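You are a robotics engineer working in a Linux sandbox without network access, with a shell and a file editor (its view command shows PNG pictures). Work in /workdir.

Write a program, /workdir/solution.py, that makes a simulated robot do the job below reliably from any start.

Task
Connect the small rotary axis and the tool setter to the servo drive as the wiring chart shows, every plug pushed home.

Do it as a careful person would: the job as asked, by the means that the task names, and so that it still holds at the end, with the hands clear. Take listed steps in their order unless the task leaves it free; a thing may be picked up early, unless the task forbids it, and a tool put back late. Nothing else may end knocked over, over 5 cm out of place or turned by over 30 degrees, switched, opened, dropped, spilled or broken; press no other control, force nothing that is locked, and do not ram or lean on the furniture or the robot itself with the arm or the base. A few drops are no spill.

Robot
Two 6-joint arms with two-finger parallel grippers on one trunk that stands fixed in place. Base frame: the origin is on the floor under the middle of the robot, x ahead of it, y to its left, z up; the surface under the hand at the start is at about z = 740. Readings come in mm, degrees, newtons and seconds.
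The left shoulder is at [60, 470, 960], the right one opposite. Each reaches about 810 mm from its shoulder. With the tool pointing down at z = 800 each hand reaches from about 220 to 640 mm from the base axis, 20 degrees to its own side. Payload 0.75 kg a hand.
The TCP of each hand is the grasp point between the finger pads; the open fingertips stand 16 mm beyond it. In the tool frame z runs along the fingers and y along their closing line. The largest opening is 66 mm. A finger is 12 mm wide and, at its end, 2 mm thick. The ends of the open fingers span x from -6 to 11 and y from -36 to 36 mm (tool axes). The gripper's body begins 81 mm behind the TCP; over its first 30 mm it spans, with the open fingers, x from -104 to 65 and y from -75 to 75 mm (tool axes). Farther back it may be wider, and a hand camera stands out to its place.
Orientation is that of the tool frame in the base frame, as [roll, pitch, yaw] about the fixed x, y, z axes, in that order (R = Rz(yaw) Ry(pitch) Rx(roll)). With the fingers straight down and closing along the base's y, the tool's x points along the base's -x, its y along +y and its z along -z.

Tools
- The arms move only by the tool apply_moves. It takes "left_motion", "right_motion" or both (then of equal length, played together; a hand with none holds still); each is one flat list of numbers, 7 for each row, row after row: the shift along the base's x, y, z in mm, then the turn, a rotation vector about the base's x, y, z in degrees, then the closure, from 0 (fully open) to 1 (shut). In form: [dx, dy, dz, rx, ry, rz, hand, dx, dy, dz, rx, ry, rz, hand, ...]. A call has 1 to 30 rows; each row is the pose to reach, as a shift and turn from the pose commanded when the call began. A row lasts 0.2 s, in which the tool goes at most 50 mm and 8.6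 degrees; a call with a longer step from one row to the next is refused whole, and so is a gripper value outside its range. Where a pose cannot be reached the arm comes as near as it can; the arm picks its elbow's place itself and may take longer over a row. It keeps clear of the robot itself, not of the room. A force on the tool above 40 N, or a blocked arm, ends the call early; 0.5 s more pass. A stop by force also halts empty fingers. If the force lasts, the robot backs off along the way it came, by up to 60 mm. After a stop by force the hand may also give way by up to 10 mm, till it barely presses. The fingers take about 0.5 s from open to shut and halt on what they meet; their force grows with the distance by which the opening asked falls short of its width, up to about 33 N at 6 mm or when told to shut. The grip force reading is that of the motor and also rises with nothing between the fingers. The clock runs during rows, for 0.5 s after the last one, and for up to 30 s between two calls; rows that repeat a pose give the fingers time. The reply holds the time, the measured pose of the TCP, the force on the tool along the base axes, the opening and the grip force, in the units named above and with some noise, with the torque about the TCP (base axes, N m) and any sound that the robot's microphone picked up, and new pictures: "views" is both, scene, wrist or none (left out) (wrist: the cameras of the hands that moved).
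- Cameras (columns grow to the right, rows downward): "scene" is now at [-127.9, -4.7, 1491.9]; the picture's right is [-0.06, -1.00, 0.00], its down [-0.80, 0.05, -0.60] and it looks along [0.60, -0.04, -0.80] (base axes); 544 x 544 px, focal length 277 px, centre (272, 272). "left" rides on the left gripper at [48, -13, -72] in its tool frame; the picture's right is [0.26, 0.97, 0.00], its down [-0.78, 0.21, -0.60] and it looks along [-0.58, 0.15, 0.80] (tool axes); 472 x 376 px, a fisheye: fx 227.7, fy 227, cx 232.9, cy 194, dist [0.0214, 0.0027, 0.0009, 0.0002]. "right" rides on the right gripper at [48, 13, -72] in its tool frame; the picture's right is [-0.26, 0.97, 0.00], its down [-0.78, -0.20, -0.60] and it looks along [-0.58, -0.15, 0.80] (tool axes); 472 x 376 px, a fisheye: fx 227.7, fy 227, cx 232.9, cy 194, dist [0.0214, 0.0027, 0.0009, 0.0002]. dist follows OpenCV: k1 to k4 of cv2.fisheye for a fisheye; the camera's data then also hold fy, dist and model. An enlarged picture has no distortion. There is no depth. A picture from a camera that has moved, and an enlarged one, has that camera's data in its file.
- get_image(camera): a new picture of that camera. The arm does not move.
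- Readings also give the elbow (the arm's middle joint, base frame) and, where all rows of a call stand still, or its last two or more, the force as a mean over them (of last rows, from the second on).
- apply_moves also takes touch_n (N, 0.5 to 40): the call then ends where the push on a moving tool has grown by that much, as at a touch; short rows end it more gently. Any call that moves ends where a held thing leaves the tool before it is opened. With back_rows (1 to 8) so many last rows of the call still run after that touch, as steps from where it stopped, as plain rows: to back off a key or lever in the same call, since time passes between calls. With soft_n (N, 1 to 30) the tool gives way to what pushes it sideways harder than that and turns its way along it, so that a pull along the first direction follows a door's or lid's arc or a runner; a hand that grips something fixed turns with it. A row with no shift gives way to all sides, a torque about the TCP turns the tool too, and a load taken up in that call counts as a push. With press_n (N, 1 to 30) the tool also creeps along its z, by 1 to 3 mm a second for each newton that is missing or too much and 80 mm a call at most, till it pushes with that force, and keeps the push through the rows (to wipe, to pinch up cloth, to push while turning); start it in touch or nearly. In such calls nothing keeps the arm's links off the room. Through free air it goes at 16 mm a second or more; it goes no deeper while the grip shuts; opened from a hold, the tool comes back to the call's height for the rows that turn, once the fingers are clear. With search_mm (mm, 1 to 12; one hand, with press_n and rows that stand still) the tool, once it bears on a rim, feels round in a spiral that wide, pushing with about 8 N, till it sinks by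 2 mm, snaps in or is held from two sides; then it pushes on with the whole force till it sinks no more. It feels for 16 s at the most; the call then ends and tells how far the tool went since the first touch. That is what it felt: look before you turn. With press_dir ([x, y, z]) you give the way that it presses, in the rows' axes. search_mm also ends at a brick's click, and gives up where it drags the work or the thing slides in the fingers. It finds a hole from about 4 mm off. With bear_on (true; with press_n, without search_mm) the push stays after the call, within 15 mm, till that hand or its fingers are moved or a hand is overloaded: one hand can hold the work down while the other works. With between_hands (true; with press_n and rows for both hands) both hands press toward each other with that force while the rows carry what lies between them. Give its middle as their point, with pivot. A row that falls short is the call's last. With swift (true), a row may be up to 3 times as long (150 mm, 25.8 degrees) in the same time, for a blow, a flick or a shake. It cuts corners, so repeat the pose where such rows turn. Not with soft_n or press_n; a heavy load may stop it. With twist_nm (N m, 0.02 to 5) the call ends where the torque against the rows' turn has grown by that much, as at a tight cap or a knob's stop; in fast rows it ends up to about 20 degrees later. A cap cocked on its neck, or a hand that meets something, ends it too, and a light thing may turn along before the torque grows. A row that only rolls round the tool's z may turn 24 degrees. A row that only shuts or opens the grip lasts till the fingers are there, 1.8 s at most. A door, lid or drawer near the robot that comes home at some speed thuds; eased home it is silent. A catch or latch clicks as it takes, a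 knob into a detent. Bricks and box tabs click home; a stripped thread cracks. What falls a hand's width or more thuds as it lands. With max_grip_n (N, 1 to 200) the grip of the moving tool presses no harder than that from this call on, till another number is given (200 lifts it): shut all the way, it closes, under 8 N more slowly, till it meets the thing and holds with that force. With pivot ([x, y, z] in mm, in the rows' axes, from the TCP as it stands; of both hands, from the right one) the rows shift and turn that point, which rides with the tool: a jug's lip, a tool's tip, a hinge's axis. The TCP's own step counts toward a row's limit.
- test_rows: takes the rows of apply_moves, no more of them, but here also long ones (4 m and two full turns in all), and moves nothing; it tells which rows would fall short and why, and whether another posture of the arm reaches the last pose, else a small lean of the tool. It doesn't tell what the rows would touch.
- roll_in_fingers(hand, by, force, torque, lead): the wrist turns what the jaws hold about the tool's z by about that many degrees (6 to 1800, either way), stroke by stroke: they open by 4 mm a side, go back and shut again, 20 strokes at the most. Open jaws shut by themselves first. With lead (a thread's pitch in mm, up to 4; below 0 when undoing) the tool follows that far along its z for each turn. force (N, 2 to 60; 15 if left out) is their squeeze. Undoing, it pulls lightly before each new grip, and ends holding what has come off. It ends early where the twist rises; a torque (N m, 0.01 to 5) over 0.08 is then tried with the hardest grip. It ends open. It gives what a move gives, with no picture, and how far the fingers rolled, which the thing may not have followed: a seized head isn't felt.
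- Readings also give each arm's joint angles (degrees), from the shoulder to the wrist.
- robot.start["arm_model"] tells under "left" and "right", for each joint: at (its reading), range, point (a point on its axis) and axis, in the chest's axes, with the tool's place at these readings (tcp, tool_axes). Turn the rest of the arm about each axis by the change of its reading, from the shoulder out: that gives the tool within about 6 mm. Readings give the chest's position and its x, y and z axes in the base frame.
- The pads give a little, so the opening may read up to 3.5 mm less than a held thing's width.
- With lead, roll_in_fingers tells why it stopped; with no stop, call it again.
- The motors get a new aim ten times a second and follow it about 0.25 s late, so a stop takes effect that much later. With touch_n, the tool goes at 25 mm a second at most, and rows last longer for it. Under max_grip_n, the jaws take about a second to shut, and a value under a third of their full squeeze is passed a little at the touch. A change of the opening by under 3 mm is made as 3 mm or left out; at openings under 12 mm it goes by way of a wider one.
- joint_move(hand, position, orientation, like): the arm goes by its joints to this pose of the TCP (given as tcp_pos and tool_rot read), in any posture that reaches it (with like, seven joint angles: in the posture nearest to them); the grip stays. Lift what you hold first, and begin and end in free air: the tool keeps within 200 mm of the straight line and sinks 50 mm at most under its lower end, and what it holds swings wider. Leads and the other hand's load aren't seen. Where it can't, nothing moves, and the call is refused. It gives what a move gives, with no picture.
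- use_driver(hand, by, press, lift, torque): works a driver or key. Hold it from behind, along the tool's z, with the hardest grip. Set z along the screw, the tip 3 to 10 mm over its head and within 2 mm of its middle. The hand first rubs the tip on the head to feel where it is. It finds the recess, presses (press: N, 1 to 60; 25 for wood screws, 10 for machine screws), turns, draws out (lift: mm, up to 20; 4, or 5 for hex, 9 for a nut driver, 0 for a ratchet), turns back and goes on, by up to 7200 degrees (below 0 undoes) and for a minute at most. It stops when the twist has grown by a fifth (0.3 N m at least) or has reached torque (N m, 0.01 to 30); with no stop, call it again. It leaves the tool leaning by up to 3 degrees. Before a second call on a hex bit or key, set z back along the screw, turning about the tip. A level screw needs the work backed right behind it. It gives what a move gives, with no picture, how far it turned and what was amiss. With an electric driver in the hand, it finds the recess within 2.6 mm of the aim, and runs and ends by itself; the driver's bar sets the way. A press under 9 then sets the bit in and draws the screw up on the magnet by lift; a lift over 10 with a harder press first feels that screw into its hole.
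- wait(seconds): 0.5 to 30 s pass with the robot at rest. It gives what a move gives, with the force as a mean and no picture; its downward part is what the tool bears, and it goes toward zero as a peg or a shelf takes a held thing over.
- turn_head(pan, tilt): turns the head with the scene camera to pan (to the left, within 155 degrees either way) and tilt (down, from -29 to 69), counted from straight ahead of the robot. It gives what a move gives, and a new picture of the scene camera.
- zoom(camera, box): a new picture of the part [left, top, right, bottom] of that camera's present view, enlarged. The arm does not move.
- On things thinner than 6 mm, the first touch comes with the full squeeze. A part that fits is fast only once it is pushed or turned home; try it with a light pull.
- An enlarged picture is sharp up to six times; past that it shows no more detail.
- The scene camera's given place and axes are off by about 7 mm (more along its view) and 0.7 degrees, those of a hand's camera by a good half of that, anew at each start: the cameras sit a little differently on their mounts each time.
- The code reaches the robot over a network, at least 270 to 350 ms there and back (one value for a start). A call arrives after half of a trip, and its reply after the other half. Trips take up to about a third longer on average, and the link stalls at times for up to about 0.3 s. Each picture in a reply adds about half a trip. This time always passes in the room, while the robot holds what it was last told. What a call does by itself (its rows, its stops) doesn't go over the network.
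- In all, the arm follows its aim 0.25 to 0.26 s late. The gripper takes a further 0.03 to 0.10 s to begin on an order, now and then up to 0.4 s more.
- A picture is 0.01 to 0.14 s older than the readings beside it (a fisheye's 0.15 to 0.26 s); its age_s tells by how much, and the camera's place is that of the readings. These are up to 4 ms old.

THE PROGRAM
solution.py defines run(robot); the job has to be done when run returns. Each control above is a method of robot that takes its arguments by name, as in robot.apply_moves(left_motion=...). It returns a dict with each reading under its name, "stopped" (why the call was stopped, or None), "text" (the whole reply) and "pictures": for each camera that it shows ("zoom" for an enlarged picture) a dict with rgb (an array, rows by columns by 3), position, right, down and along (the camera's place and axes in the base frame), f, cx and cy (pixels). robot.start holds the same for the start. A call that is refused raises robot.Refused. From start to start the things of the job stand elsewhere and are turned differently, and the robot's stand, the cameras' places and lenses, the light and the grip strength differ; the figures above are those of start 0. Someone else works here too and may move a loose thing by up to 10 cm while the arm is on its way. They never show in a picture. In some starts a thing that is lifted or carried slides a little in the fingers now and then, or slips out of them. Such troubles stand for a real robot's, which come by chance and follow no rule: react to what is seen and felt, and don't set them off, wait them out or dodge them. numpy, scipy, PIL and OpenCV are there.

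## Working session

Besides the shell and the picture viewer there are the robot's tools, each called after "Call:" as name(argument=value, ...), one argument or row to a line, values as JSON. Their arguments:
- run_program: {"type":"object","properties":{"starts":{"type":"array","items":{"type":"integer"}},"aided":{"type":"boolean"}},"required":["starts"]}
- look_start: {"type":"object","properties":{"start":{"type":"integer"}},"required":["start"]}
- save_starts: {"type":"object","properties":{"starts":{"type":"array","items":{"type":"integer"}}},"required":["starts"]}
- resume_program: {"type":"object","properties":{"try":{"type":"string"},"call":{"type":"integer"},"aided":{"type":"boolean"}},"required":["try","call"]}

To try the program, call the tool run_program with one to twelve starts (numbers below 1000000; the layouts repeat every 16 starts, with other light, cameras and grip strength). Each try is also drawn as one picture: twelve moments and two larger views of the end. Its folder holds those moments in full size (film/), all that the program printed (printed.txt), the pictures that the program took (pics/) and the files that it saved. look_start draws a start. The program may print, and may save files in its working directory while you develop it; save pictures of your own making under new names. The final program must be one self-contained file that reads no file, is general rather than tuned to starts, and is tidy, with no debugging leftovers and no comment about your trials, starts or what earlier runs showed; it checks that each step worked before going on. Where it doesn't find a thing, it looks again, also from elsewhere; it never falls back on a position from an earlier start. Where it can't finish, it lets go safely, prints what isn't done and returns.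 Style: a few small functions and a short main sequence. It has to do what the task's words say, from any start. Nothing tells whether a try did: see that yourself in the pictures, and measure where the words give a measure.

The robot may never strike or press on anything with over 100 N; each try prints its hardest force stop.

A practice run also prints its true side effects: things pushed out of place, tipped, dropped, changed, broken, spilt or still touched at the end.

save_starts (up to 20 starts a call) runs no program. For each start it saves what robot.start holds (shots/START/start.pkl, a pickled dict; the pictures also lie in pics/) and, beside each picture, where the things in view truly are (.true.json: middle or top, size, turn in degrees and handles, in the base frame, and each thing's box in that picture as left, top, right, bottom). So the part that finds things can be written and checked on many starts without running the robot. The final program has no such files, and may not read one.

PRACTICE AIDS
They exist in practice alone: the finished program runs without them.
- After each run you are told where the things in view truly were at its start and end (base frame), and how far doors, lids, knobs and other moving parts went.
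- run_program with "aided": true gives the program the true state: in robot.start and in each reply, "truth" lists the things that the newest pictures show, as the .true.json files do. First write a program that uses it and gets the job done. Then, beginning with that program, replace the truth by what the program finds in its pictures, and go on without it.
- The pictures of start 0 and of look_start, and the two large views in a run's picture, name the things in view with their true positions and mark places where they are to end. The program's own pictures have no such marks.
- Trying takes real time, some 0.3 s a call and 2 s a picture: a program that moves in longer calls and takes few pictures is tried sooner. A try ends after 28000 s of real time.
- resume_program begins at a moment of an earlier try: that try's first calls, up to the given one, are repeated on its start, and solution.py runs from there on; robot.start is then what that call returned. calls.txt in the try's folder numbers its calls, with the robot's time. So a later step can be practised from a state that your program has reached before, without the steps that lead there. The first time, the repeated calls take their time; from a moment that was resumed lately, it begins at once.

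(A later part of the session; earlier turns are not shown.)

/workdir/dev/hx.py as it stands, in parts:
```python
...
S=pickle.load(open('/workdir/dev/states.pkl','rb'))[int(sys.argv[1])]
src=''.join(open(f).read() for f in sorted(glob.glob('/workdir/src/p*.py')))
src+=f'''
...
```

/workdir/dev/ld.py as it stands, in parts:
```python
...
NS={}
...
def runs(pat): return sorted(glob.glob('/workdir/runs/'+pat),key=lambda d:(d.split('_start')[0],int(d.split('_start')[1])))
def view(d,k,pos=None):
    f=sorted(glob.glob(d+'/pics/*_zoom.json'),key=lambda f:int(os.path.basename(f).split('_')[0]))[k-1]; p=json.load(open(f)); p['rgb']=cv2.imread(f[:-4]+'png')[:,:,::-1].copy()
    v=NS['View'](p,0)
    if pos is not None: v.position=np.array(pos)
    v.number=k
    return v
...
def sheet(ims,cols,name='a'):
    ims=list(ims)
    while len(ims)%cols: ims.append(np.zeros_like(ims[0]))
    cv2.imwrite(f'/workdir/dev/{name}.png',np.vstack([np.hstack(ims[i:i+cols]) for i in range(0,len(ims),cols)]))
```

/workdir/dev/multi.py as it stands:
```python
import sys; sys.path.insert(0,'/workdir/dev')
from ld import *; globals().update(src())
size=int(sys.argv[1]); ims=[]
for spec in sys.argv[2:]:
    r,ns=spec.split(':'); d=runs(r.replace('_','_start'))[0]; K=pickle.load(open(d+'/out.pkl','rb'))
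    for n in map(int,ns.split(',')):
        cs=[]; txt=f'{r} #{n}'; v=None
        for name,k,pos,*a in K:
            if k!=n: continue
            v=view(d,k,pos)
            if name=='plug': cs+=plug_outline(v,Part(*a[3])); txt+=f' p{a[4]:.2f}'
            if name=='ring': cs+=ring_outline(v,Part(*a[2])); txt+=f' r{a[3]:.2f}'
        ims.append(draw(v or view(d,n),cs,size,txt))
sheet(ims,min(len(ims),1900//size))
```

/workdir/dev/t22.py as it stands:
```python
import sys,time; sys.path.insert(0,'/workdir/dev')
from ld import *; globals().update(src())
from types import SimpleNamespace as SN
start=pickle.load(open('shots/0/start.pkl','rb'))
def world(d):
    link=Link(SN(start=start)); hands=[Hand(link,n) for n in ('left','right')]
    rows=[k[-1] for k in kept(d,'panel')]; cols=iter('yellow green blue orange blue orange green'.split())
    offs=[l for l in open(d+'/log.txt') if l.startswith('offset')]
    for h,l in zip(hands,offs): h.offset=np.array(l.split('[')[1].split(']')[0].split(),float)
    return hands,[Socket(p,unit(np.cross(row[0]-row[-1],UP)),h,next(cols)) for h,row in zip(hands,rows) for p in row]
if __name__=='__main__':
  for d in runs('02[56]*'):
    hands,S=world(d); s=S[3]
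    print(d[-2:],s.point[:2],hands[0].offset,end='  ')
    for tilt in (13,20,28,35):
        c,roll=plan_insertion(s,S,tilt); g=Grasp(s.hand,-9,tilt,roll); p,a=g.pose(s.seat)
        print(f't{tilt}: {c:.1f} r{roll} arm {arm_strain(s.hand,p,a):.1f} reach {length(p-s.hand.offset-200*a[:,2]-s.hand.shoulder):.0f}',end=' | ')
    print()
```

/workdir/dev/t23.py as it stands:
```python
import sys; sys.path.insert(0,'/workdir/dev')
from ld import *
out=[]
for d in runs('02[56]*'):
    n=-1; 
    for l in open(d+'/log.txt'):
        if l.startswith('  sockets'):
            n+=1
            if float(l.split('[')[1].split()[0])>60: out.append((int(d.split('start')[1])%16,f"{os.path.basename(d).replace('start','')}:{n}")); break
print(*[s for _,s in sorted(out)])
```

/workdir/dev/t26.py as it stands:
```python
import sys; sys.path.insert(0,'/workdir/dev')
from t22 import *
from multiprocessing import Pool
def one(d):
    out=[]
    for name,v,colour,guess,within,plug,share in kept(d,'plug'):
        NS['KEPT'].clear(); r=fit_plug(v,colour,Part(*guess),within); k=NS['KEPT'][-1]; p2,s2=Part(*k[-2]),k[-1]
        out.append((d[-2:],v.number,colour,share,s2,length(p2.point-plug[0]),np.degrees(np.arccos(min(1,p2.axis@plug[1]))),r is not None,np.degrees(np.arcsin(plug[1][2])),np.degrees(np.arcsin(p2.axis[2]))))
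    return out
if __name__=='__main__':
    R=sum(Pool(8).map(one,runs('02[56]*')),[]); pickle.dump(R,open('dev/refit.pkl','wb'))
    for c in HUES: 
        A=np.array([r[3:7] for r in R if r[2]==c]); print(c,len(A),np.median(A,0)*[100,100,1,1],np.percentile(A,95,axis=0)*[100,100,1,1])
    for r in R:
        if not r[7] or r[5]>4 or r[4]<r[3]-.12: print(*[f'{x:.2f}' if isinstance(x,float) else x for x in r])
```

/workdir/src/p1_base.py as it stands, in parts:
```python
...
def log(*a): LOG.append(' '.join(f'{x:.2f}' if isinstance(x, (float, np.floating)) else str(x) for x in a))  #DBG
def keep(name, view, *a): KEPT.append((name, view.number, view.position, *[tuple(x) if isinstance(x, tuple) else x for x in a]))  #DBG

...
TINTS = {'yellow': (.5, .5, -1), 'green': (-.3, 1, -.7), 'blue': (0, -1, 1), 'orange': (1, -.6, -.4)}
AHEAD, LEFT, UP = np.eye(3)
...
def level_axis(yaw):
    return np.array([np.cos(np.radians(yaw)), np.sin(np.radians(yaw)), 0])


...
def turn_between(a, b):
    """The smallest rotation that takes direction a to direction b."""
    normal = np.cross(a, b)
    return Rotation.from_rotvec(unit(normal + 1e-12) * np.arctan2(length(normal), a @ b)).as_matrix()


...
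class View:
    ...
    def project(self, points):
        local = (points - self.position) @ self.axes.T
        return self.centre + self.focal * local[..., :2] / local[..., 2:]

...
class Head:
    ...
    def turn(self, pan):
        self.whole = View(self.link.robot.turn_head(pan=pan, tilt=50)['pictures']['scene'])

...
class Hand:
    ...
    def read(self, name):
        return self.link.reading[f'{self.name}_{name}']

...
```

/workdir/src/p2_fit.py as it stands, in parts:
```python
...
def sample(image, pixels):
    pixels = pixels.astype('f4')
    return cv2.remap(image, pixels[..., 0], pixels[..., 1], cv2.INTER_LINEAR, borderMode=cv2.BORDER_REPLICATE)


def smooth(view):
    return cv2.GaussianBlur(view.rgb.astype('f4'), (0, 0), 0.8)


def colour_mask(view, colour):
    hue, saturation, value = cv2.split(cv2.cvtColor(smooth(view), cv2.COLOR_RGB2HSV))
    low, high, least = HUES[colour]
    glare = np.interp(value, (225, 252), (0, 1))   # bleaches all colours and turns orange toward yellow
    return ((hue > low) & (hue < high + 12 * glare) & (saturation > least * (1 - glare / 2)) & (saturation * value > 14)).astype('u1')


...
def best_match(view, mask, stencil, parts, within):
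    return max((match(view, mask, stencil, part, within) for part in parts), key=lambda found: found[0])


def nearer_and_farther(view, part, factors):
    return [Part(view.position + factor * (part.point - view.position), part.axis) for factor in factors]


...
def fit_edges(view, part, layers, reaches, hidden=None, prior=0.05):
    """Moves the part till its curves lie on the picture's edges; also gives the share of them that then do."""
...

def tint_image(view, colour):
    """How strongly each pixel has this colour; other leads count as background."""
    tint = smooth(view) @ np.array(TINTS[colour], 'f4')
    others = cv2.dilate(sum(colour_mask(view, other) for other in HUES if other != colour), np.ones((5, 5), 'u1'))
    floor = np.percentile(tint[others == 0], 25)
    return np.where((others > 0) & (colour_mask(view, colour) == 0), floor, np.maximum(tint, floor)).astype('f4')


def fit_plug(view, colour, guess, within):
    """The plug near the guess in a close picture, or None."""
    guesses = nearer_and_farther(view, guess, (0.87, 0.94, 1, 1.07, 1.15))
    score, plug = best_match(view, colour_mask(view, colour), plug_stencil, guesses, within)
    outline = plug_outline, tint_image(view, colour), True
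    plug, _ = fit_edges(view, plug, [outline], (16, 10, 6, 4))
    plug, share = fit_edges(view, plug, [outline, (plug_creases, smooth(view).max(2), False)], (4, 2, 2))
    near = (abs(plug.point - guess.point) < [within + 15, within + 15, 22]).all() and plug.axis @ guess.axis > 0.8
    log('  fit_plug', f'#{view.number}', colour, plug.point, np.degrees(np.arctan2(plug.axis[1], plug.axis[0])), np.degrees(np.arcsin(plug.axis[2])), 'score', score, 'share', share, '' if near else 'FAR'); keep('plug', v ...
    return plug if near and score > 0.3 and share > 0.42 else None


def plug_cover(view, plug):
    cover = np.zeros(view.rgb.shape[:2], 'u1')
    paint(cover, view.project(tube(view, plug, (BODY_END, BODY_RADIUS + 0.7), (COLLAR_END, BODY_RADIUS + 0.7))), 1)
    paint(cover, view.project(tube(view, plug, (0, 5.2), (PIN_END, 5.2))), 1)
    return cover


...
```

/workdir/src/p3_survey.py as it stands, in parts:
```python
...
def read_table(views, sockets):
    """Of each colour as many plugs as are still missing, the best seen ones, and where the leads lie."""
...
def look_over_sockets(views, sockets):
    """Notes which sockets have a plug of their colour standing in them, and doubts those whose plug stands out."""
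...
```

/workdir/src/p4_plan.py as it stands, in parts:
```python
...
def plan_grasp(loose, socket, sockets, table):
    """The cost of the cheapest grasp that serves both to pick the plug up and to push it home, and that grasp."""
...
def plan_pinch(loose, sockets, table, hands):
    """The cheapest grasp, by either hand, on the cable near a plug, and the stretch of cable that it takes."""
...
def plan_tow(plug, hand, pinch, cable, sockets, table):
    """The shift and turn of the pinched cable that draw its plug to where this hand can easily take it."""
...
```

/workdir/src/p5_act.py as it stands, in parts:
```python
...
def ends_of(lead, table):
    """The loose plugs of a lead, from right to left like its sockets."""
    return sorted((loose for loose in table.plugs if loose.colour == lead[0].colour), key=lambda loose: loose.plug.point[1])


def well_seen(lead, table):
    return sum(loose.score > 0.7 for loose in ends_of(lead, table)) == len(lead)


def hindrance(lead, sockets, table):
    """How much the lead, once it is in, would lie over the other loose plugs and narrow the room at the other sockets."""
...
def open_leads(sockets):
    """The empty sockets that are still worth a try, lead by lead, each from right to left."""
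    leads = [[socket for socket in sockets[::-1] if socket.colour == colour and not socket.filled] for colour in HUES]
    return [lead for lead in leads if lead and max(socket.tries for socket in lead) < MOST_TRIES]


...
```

View /workdir/dev/a.png

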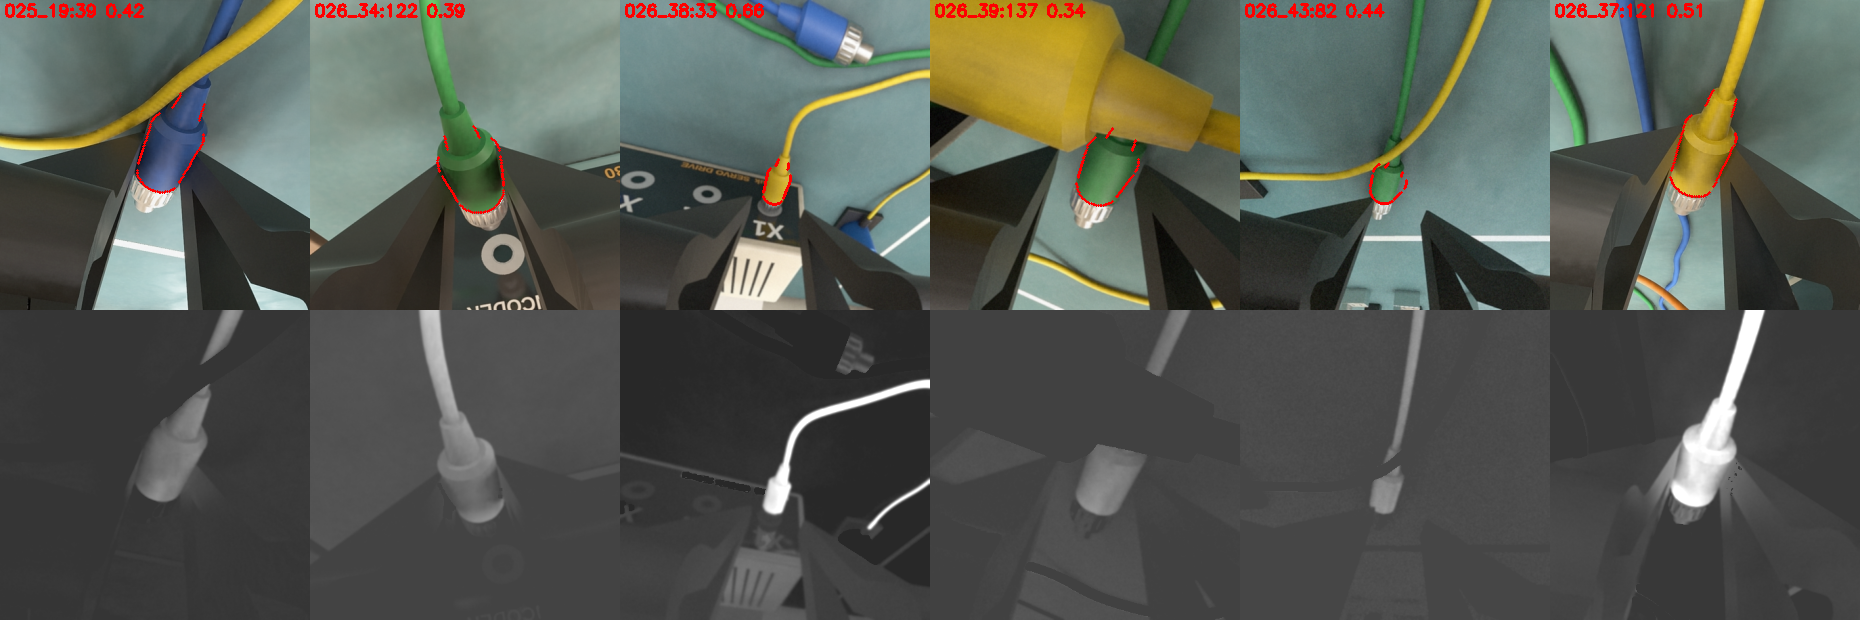

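```bash
cd /workdir; cat > dev/ed.py <<'E'
def sub(f,a,b,n=1):
    f='/workdir/src/'+f if '/' not in f else f
    s=open(f).read(); assert s.count(a)>=1,(f,a); assert n!=1 or s.count(a)==1,(f,a,s.count(a)); open(f,'w').write(s.replace(a,b))
def cut(f,a,b,new):
    f='/workdir/src/'+f if '/' not in f else f
    s=open(f).read(); i=s.index(a); j=s.index(b,i) if b else len(s); open(f,'w').write(s[:i]+new+s[j:])
P1,P2,P3,P4,P5='p1_base.py p2_fit.py p3_survey.py p4_plan.py p5_act.py'.split()
E
python3 - <<'E'
import sys; sys.path.insert(0,'/workdir/dev')
from ed import *
cut(P2,"def fit_plug(","def plug_cover",'''def fit_plug(view, colour, guess, within):
    """The plug near the guess in a close picture, or None."""
    guesses = nearer_and_farther(view, guess, (0.87, 0.94, 1, 1.07, 1.15))
    score, matched = best_match(view, colour_mask(view, colour), plug_stencil, guesses, within)
    layers = (plug_outline, tint_image(view, colour), True), (plug_creases, smooth(view).max(2), False)
    best, found = 0.42, None
    for start, reaches in ((matched, (8, 5)), (matched, (16, 10, 6, 4)), (guess, (6, 4))):
        plug, _ = fit_edges(view, start, layers[:1], reaches)
        plug, share = fit_edges(view, plug, layers, (4, 2, 2))
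        if share > best and (abs(plug.point - guess.point) < [within + 15, within + 15, 22]).all() and plug.axis @ guess.axis > 0.8:
            best, found = share, plug
    plug, share = (found, best) if found else (plug, share); log('  fit_plug', f'#{view.number}', colour, plug.point, np.degrees(np.arctan2(plug.axis[1], plug.axis[0])), np.degrees(np.arcsin(plug.axis[2])), 'score', score, 'share', share, '' if found else 'NONE'); keep('plug', view, colour, guess, within, plug, share)  #DBG
    return found if score > 0.3 else None


''')
E
sed -i "s/for name,v,colour,guess,within,plug,share in kept(d,'plug'):/SEL={(r[0],r[1]) for i,r in enumerate(pickle.load(open('dev\/refit0.pkl','rb'))) if i%12==0 or not r[7] or r[5]>2 or abs(r[4]-r[3])>.08 or r[4]<.6}\n    for name,k,pos,colour,guess,within,plug,share in [x for x in pickle.load(open(d+'\/out.pkl','rb')) if x[0]=='plug' and (d[-2:],x[1]) in SEL]:\n        v=view(d,k,pos)/" dev/t26.py; cp dev/refit.pkl dev/refit0.pkl; sed -i 's/Pool(8)/Pool(2)/; s/if not r\[7\] or r\[5\]>4 or r\[4\]<r\[3\]-.12/if (not r[7] or r[5]>4 or r[4]<r[3]-.08) and not (r[4]>.85 and r[7])/' dev/t26.py; time OMP_NUM_THREADS=1 python3 dev/t26.py
```

```text
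yellow 35 [80.  75.3  0.2  0.1] [91.2 90.4 34.8  9.1]
green 58 [72.1 70.6  0.   0. ] [92.4 92.4 14.4 14.1]
blue 97 [67.1 75.9  0.1  0.2] [87.6 91.9 41.4 44.3]
orange 61 [73.5 73.5  0.   0. ] [88.8 88.2  0.8  1. ]
19 35 blue 0.52 0.80 4.11 20.76 True -19.69 1.06
26 26 yellow 0.83 0.72 0.20 0.14 True 0.77 0.89
32 79 orange 0.67 0.56 1.64 0.92 True 0.24 1.14
32 177 blue 0.39 0.25 38.92 19.05 False 6.18 -10.95
34 46 yellow 0.36 0.58 12.98 6.08 True 7.68 1.88
34 53 yellow 0.44 0.32 30.85 38.86 False 45.76 9.63
36 19 blue 0.50 0.62 5.01 13.50 True -17.53 -5.85
37 61 orange 0.71 0.59 0.74 0.86 True 1.01 1.87
37 66 orange 0.68 0.58 0.76 1.00 True 1.39 2.38
37 67 orange 0.68 0.59 0.81 1.10 True 1.34 2.44
37 84 orange 0.89 0.80 0.06 0.08 True -0.90 -0.94
37 105 blue 0.27 0.35 10.08 12.32 False 8.21 -4.09
37 114 blue 0.36 0.59 21.44 12.25 True -13.53 -1.28
37 121 yellow 0.71 0.51 1.31 4.69 True 0.11 4.73
38 33 yellow 0.85 0.66 3.91 13.61 True -1.82 -15.32
39 149 green 0.12 0.12 12.86 8.47 False -12.14 -14.53
39 161 green 0.16 0.21 12.86 13.91 False -14.90 -1.36
39 165 green 0.72 0.61 3.80 14.90 True -1.56 12.90
39 168 green 0.38 0.17 33.36 10.41 False -3.40 -10.13
39 200 green 0.26 0.26 0.05 0.44 False 1.09 1.53
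39 206 green 0.28 0.28 0.29 0.03 False 0.20 0.20
39 214 green 0.39 0.55 22.95 32.89 True 30.75 -2.11
39 220 green 0.18 0.16 35.99 3.46 False 10.44 6.99
41 17 yellow 0.32 0.14 91.83 7.19 False 12.18 19.04
41 28 yellow 0.78 0.68 0.26 0.36 True 0.47 0.81
43 81 green 0.78 0.54 6.14 26.16 True -0.92 -26.26
45 145 blue 0.22 0.21 18.08 21.72 False -25.75 -4.19
45 149 blue 0.78 0.76 5.64 10.65 True 16.71 6.48
45 150 blue 0.81 0.71 1.85 0.78 True 16.04 16.54
45 151 blue 0.46 0.51 7.25 2.83 True -15.21 -18.04
45 152 blue 0.49 0.48 7.21 1.50 True -16.29 -17.78
45 153 blue 0.36 0.23 6.21 5.66 False -10.27 -15.35
45 161 blue 0.70 0.62 0.04 0.09 True 13.38 13.33
46 41 orange 0.77 0.69 0.55 0.32 True -0.42 -0.72
46 73 blue 0.51 0.35 135.66 30.00 False 35.19 5.48
46 74 blue 0.54 0.10 92.76 33.93 False 9.26 42.92
46 76 blue 0.16 0.11 17.53 25.51 False 22.10 47.21
46 89 blue 0.78 0.69 1.98 0.68 True -0.11 0.56
46 103 blue 0.79 0.71 0.68 0.30 True -1.23 -1.06
46 104 blue 0.77 0.69 0.72 0.44 True -0.88 -0.59
46 105 blue 0.76 0.65 0.59 0.35 True -1.10 -0.82
46 114 green 0.42 0.46 4.14 7.09 True 4.76 -1.63
47 53 blue 0.28 0.29 19.57 10.56 False 9.01 0.35
47 89 blue 0.87 0.76 0.55 0.29 True -1.00 -0.71
47 186 yellow 0.22 0.24 44.13 1.65 False 18.51 17.05
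real	1m15.560s
user	2m16.771s
sys	0m2.032s
```

```bash
cd /workdir; python3 - <<'E'
import sys; sys.path.insert(0,'/workdir/dev')
from ed import *
cut(P2,"def tint_image(","def plug_cover",'''def fit_plug(view, colour, guess, within):
    """The plug near the guess in a close picture, or None."""
    guesses = nearer_and_farther(view, guess, (0.87, 0.94, 1, 1.07, 1.15))
    score, matched = best_match(view, colour_mask(view, colour), plug_stencil, guesses, within)
    tint = smooth(view) @ np.array(TINTS[colour], 'f4')
    floor = np.float32(np.percentile(tint, 25) - 10)   # keeps a lead of the opposite colour from giving edges
    layers = (plug_outline, np.maximum(tint, floor), True), (plug_creases, smooth(view).max(2), False)
    best, found = 0.42, None
    for start, reaches, stiffness in ((matched, (8, 5), 1), (matched, (16, 10, 6, 4), 0.05), (guess, (6, 4), 1)):
        plug, _ = fit_edges(view, start, layers[:1], reaches, prior=np.array([0.05] * 4 + [stiffness]))
        plug, share = fit_edges(view, plug, layers, (4, 2, 2))
        if share > best and (abs(plug.point - guess.point) < [within + 15, within + 15, 22]).all() and plug.axis @ guess.axis > 0.8:
            best, found = share, plug
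    plug, share = (found, best) if found else (plug, share); log('  fit_plug', f'#{view.number}', colour, plug.point, np.degrees(np.arctan2(plug.axis[1], plug.axis[0])), np.degrees(np.arcsin(plug.axis[2])), 'score', score, 'share', share, '' if found else 'NONE'); keep('plug', view, colour, guess, within, plug, share)  #DBG
    return found if score > 0.3 else None


''')
E
time OMP_NUM_THREADS=1 python3 dev/t26.py
```

```text
yellow 35 [80.  80.6  0.   0. ] [91.2 91.5 40.1  5.5]
green 58 [72.1 71.8  0.   0. ] [92.4 92.4 14.3 11.9]
blue 97 [67.1 76.5  0.1  0.1] [87.6 92.9 41.4 44.3]
orange 61 [73.5 73.5  0.   0. ] [88.8 90.   0.1  0.1]
19 35 blue 0.52 0.81 4.19 20.75 True -19.69 1.05
32 177 blue 0.39 0.41 16.67 40.21 False 6.18 -33.85
34 46 yellow 0.36 0.47 9.27 4.74 True 7.68 3.52
34 53 yellow 0.44 0.42 35.83 46.15 False 45.76 2.88
36 19 blue 0.50 0.61 7.38 18.64 True -17.53 -1.29
37 105 blue 0.27 0.38 9.59 12.83 False 8.21 -4.60
37 114 blue 0.36 0.59 21.21 11.98 True -13.53 -1.56
39 149 green 0.12 0.11 12.09 11.48 False -12.14 -4.28
39 161 green 0.16 0.24 12.78 14.03 False -14.90 -1.23
39 166 green 0.53 0.53 4.51 14.61 True -13.19 0.84
39 168 green 0.38 0.18 34.05 11.36 False -3.40 -10.71
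39 200 green 0.26 0.26 0.24 0.04 False 1.09 1.12
39 206 green 0.28 0.28 0.29 0.03 False 0.20 0.22
39 214 green 0.39 0.55 22.77 32.68 True 30.75 -1.91
39 220 green 0.18 0.16 38.55 7.40 False 10.44 3.12
41 17 yellow 0.32 0.22 91.88 7.41 False 12.18 7.54
45 145 blue 0.22 0.22 24.22 24.82 False -25.75 -1.18
45 151 blue 0.46 0.11 12.50 29.71 False -15.21 14.48
45 153 blue 0.36 0.26 6.30 6.32 False -10.27 -15.79
46 73 blue 0.51 0.35 135.70 29.87 False 35.19 5.61
46 74 blue 0.54 0.05 106.59 30.66 False 9.26 37.32
46 76 blue 0.16 0.14 21.10 3.46 False 22.10 19.59
46 114 green 0.42 0.48 4.14 7.09 True 4.76 -1.61
47 53 blue 0.28 0.30 17.54 12.56 False 9.01 -2.45
47 89 blue 0.87 0.78 0.13 0.02 True -1.00 -1.02
47 186 yellow 0.22 0.18 50.07 3.11 False 18.51 15.59
real	1m12.540s
user	2m12.875s
sys	0m0.992s
```

```bash
cd /workdir; python3 dev/multi.py 315 026_32:177 026_34:46,53 026_37:105 026_39:149 026_41:17 026_45:145,151 026_46:73,114 026_47:53,186
```

```text
(no output)
```

View /workdir/dev/a.png

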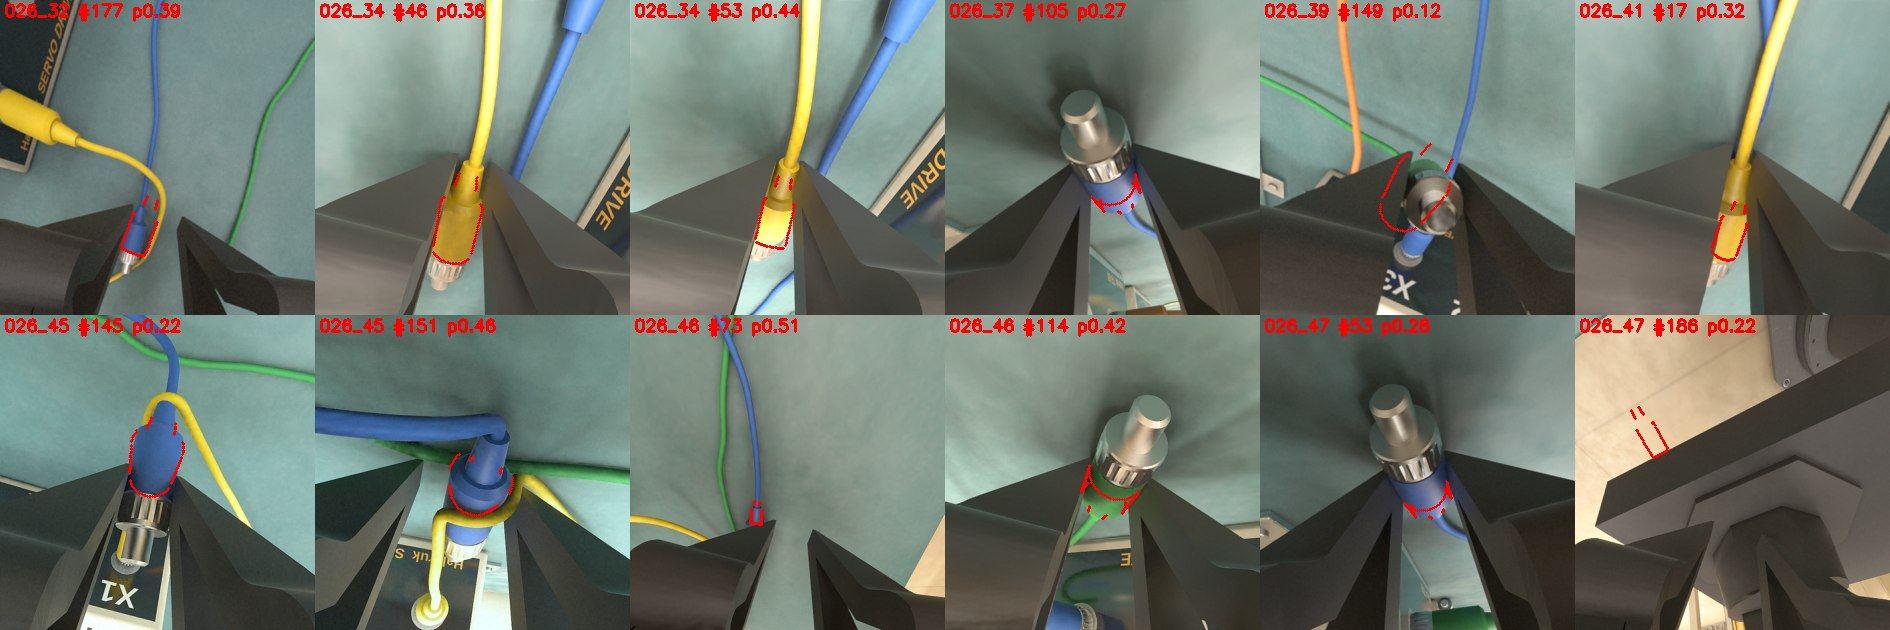

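```bash
cd /workdir; cat > dev/t28.py <<'E'
import sys,time; sys.path.insert(0,'/workdir/dev')
from t22 import *
from multiprocessing import Pool
w=630
def topdown(V,S0):
    xs=np.linspace(S0[0]+40,S0[0]-290,int(w*330/800)); ys=np.linspace(S0[1]+260,S0[1]-540,w)
    G=np.stack([*np.meshgrid(xs,ys,indexing='ij'),np.full((len(xs),w),745.)],-1)
    ims=[sample(v.rgb,v.project(G)) for v in V]; d=[abs(v.project(G)[...,0]-len(v.rgb)/2) for v in V]
    return np.ascontiguousarray(np.take_along_axis(np.array(ims),np.argmin(d,0)[None,...,None],0)[0][...,::-1])
def one(spec):
    r,n=spec.split(':'); d=runs(r.replace('_','_start'))[0]; hands,S=world(d)
    K=[x for x in pickle.load(open(d+'/out.pkl','rb')) if x[0]=='table' and x[2][2]>1300][3*int(n):3*int(n)+3]
    V=[view(d,k,pos) for _,k,pos in K]; look_over_sockets(V,S); t0=time.time(); T=read_table(V,S); t1=time.time()
    im=topdown(V,S[0].point); px=lambda p:(int((S[0].point[1]+260-p[1])*w/800),int((S[0].point[0]+40-p[0])*w/800))
    leads=open_leads(S); lead=min(leads, key=lambda lead: (not well_seen(lead, T), len(lead), hindrance(lead, S, T))); txt=f'{spec} first {lead[0].colour}'; any_tow=False
    for ld in leads:
        if ld is not lead and not S[0].filled: continue
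        for s,l in zip(ld,ends_of(ld,T)):
            c,g=plan_grasp(l,s,S,T); txt+=f' | {l.colour[0]}{s.hand.name[0]} {l.score:.2f} c{c:.1f} t{g.tilt} r{g.roll}'
            if c>4.5:
                p,cab=plan_pinch(l,S,T,hands); way,turn=plan_tow(l.plug,s.hand,p,cab,S,T); any_tow=True
                txt+=f' TOW {p.hand.name[0]} t{p.tilt} r{p.roll} {way[:2]} {turn[2]} ({NS["LOG"][-2][13:]},{NS["LOG"][-1][11:]})'
                cv2.arrowedLine(im,px(cab.point),px(cab.point+way),(0,0,255),2); R=turn_between(AHEAD,level_axis(turn[2]))
                q=cab.point+way+R@(l.plug.point-cab.point); cv2.line(im,px(q),px(q-30*R@l.plug.axis),(255,255,255),3)
    cv2.putText(im,spec,(4,im.shape[0]-6),0,0.6,(0,0,255),2)
    return txt+f' time {t1-t0:.1f} {time.time()-t1:.1f}',im if any_tow else None
if __name__=='__main__':
    R=Pool(2).map(one,sys.argv[1:])
    for t,_ in R: print(t)
    ims=[im for _,im in R if im is not None]; sheet(ims,min(3,len(ims)))
E
OMP_NUM_THREADS=1 python3 dev/t28.py 026_32:0 025_17:0 026_34:0 025_19:0 026_36:0 026_37:0 026_38:0 026_39:0 025_24:0 026_41:0 025_26:0 026_43:0 026_44:0 026_45:0 026_46:0 026_47:0 $(python3 dev/t23.py)
```

```text
026_32:0 first yellow | yl 0.91 c3.9 t19 r18 time 1.1 0.5
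025_17:0 first yellow | yl 0.93 c4.2 t25 r18 time 1.5 0.5
026_34:0 first yellow | yl 0.90 c1.7 t19 r18 time 1.3 0.5
025_19:0 first yellow | yl 0.89 c0.8 t25 r6 time 3.3 0.5
026_36:0 first yellow | yl 0.89 c1.8 t19 r18 time 3.5 0.4
026_37:0 first yellow | yl 0.90 c5.3 t19 r12 TOW l t15 r12 [-50  32] 0.0 (3.46,0.01) time 1.1 1.7
026_38:0 first yellow | yl 0.92 c8.0 t19 r18 TOW l t15 r18 [-100    0] 0.0 (4.18,0.80) time 1.4 1.7
026_39:0 first yellow | yl 0.87 c1.8 t30 r12 time 1.0 0.5
025_24:0 first yellow | yl 0.92 c3.1 t13 r18 time 1.4 0.5
026_41:0 first yellow | yl 0.91 c7.7 t19 r18 TOW l t0 r18 [-50  32] 0.0 (5.26,0.01) time 1.1 1.7
025_26:0 first yellow | yl 0.91 c12.8 t13 r18 TOW l t0 r24 [-100    0] 0.0 (4.60,0.80) time 1.0 1.7
026_43:0 first yellow | yl 0.90 c15.7 t13 r18 TOW l t15 r24 [-100    0] 0.0 (4.89,0.80) time 3.4 1.7
026_44:0 first yellow | yl 0.89 c21.7 t13 r18 TOW l t15 r24 [-75  32] 0.0 (4.95,0.43) time 1.2 1.7
026_45:0 first yellow | yl 0.91 c2.7 t13 r18 time 1.1 0.5
026_46:0 first yellow | yl 0.90 c3.6 t25 r12 time 1.4 0.5
026_47:0 first yellow | yl 0.79 c26.0 t13 r18 TOW l t15 r30 [-100    0] 0.0 (6.07,0.80) time 3.7 1.8
026_32:1 first orange | gr 0.90 c0.0 t25 r0 | gl 0.93 c0.3 t25 r0 | br 0.89 c1.9 t13 r12 | bl 0.90 c15.4 t13 r-18 TOW l t0 r-24 [-100   96] -25.0 (6.53,7.08) | or 0.90 c4.9 t13 r18 TOW r t0 r-18 [-75   0] 0.0 (4.33,0.30) | ol 0.92 c0.9 t25 r0 time 1.3 3.4
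025_17:1 first blue | gr 0.92 c0.0 t25 r0 | gl 0.93 c0.0 t25 r0 | br 0.91 c1.3 t19 r12 | bl 0.92 c1.0 t25 r-12 | or 0.92 c1.4 t25 r-18 | ol 0.92 c1.6 t25 r18 time 1.5 0.7
026_34:5 first green | gr 0.91 c0.5 t25 r-6 | gl 0.91 c0.0 t25 r0 time 1.3 0.2
025_19:1 first blue | gr 0.91 c0.0 t25 r0 | gl 0.92 c0.1 t25 r0 | br 0.92 c8.8 t25 r0 TOW r t0 r0 [-50  32] 0.0 (21.90,0.47) | bl 0.87 c0.3 t25 r0 | or 0.86 c10.8 t25 r0 TOW r t0 r0 [75 32] 0.0 (21.72,0.77) | ol 0.83 c11.8 t25 r0 TOW l t0 r0 [ 50 -96] 0.0 (21.71,0.96) time 3.5 4.6
026_36:2 first blue | gr 0.94 c0.8 t25 r0 | gl 0.93 c0.0 t25 r0 | br 0.93 c28.5 t13 r18 TOW l t30 r12 [-100  -96] 0.0 (24.74,5.36) | bl 0.93 c0.1 t25 r0 | or 0.87 c0.2 t25 r0 | ol 0.86 c13.1 t25 r0 TOW l t0 r0 [ 50 -32] 0.0 (23.49,0.01) time 4.1 3.5
026_37:7 first blue | gr 0.92 c1.4 t13 r12 | gl 0.93 c0.0 t25 r0 | br 0.91 c1.7 t19 r18 | bl 0.92 c0.6 t25 r0 time 1.3 0.5
026_38:2 first green | gr 0.93 c1.9 t19 r18 | gl 0.92 c0.0 t25 r0 | br 0.86 c1.7 t19 r18 | bl 0.89 c0.1 t25 r0 | or 0.91 c0.5 t25 r-6 | ol 0.90 c0.4 t25 r0 time 1.6 0.7
026_39:1 first orange | gr 0.93 c1.0 t25 r12 | gl 0.93 c10.6 t13 r-18 TOW l t0 r-18 [-100  -64] -25.0 (5.89,5.68) | br 0.91 c0.0 t25 r0 | bl 0.92 c0.6 t25 r0 | or 0.91 c0.5 t25 r-6 | ol 0.93 c2.3 t25 r18 time 1.0 2.0
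025_24:1 first orange | gr 0.94 c0.5 t25 r-6 | gl 0.91 c0.0 t25 r0 | br 0.93 c0.0 t25 r0 | bl 0.94 c8.1 t25 r0 TOW l t0 r0 [-50 -32] 0.0 (1.71,0.01) | or 0.91 c0.0 t25 r0 | ol 0.91 c0.4 t25 r0 time 1.5 2.1
026_41:2 first green | gr 0.93 c1.7 t19 r18 | gl 0.93 c0.0 t25 r0 | br 0.93 c0.0 t25 r0 | bl 0.92 c1.0 t25 r-12 | or 0.90 c1.4 t25 r-18 | ol 0.90 c0.3 t25 r0 time 1.4 0.7
025_26:2 first blue | gr 0.94 c0.0 t25 r0 | gl 0.92 c0.0 t25 r0 | br 0.92 c0.1 t25 r0 | bl 0.93 c12.0 t13 r-18 TOW l t15 r12 [-50 -32] 0.0 (5.75,0.18) | or 0.89 c1.5 t19 r-12 | ol 0.87 c0.2 t25 r0 time 1.1 1.9
026_43:2 first blue | gr 0.92 c12.3 t13 r18 TOW l t30 r6 [-100  -32] 0.0 (24.24,2.42) | gl 0.93 c0.0 t25 r0 | br 0.89 c1.9 t25 r12 | bl 0.91 c0.1 t25 r0 | or 0.87 c9.2 t19 r0 TOW r t15 r0 [  0 -64] 0.0 (2.02,2.32) | ol 0.87 c0.3 t25 r0 time 3.5 3.4
026_44:2 first blue | gr 0.91 c0.5 t13 r0 | gl 0.92 c0.0 t25 r0 | br 0.82 c10.8 t13 r-18 TOW r t15 r0 [  0 -64] 25.0 (2.16,3.59) | bl 0.85 c1.0 t25 r12 | or 0.93 c1.0 t25 r-12 | ol 0.94 c1.5 t25 r18 time 1.4 2.1
026_45:1 first orange | gr 0.94 c0.0 t25 r0 | gl 0.93 c0.0 t25 r0 | br 0.93 c0.0 t25 r0 | bl 0.89 c14.5 t25 r-6 TOW l t0 r0 [-50 -32] 0.0 (3.05,0.01) | or 0.91 c1.1 t25 r12 | ol 0.83 c0.2 t25 r0 time 1.5 2.0
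026_46:1 first green | gr 0.92 c0.0 t25 r0 | gl 0.92 c0.3 t25 r0 | br 0.94 c0.0 t25 r0 | bl 0.94 c2.7 t25 r0 | or 0.94 c1.0 t25 r-12 | ol 0.93 c0.8 t25 r0 time 1.1 0.7
```

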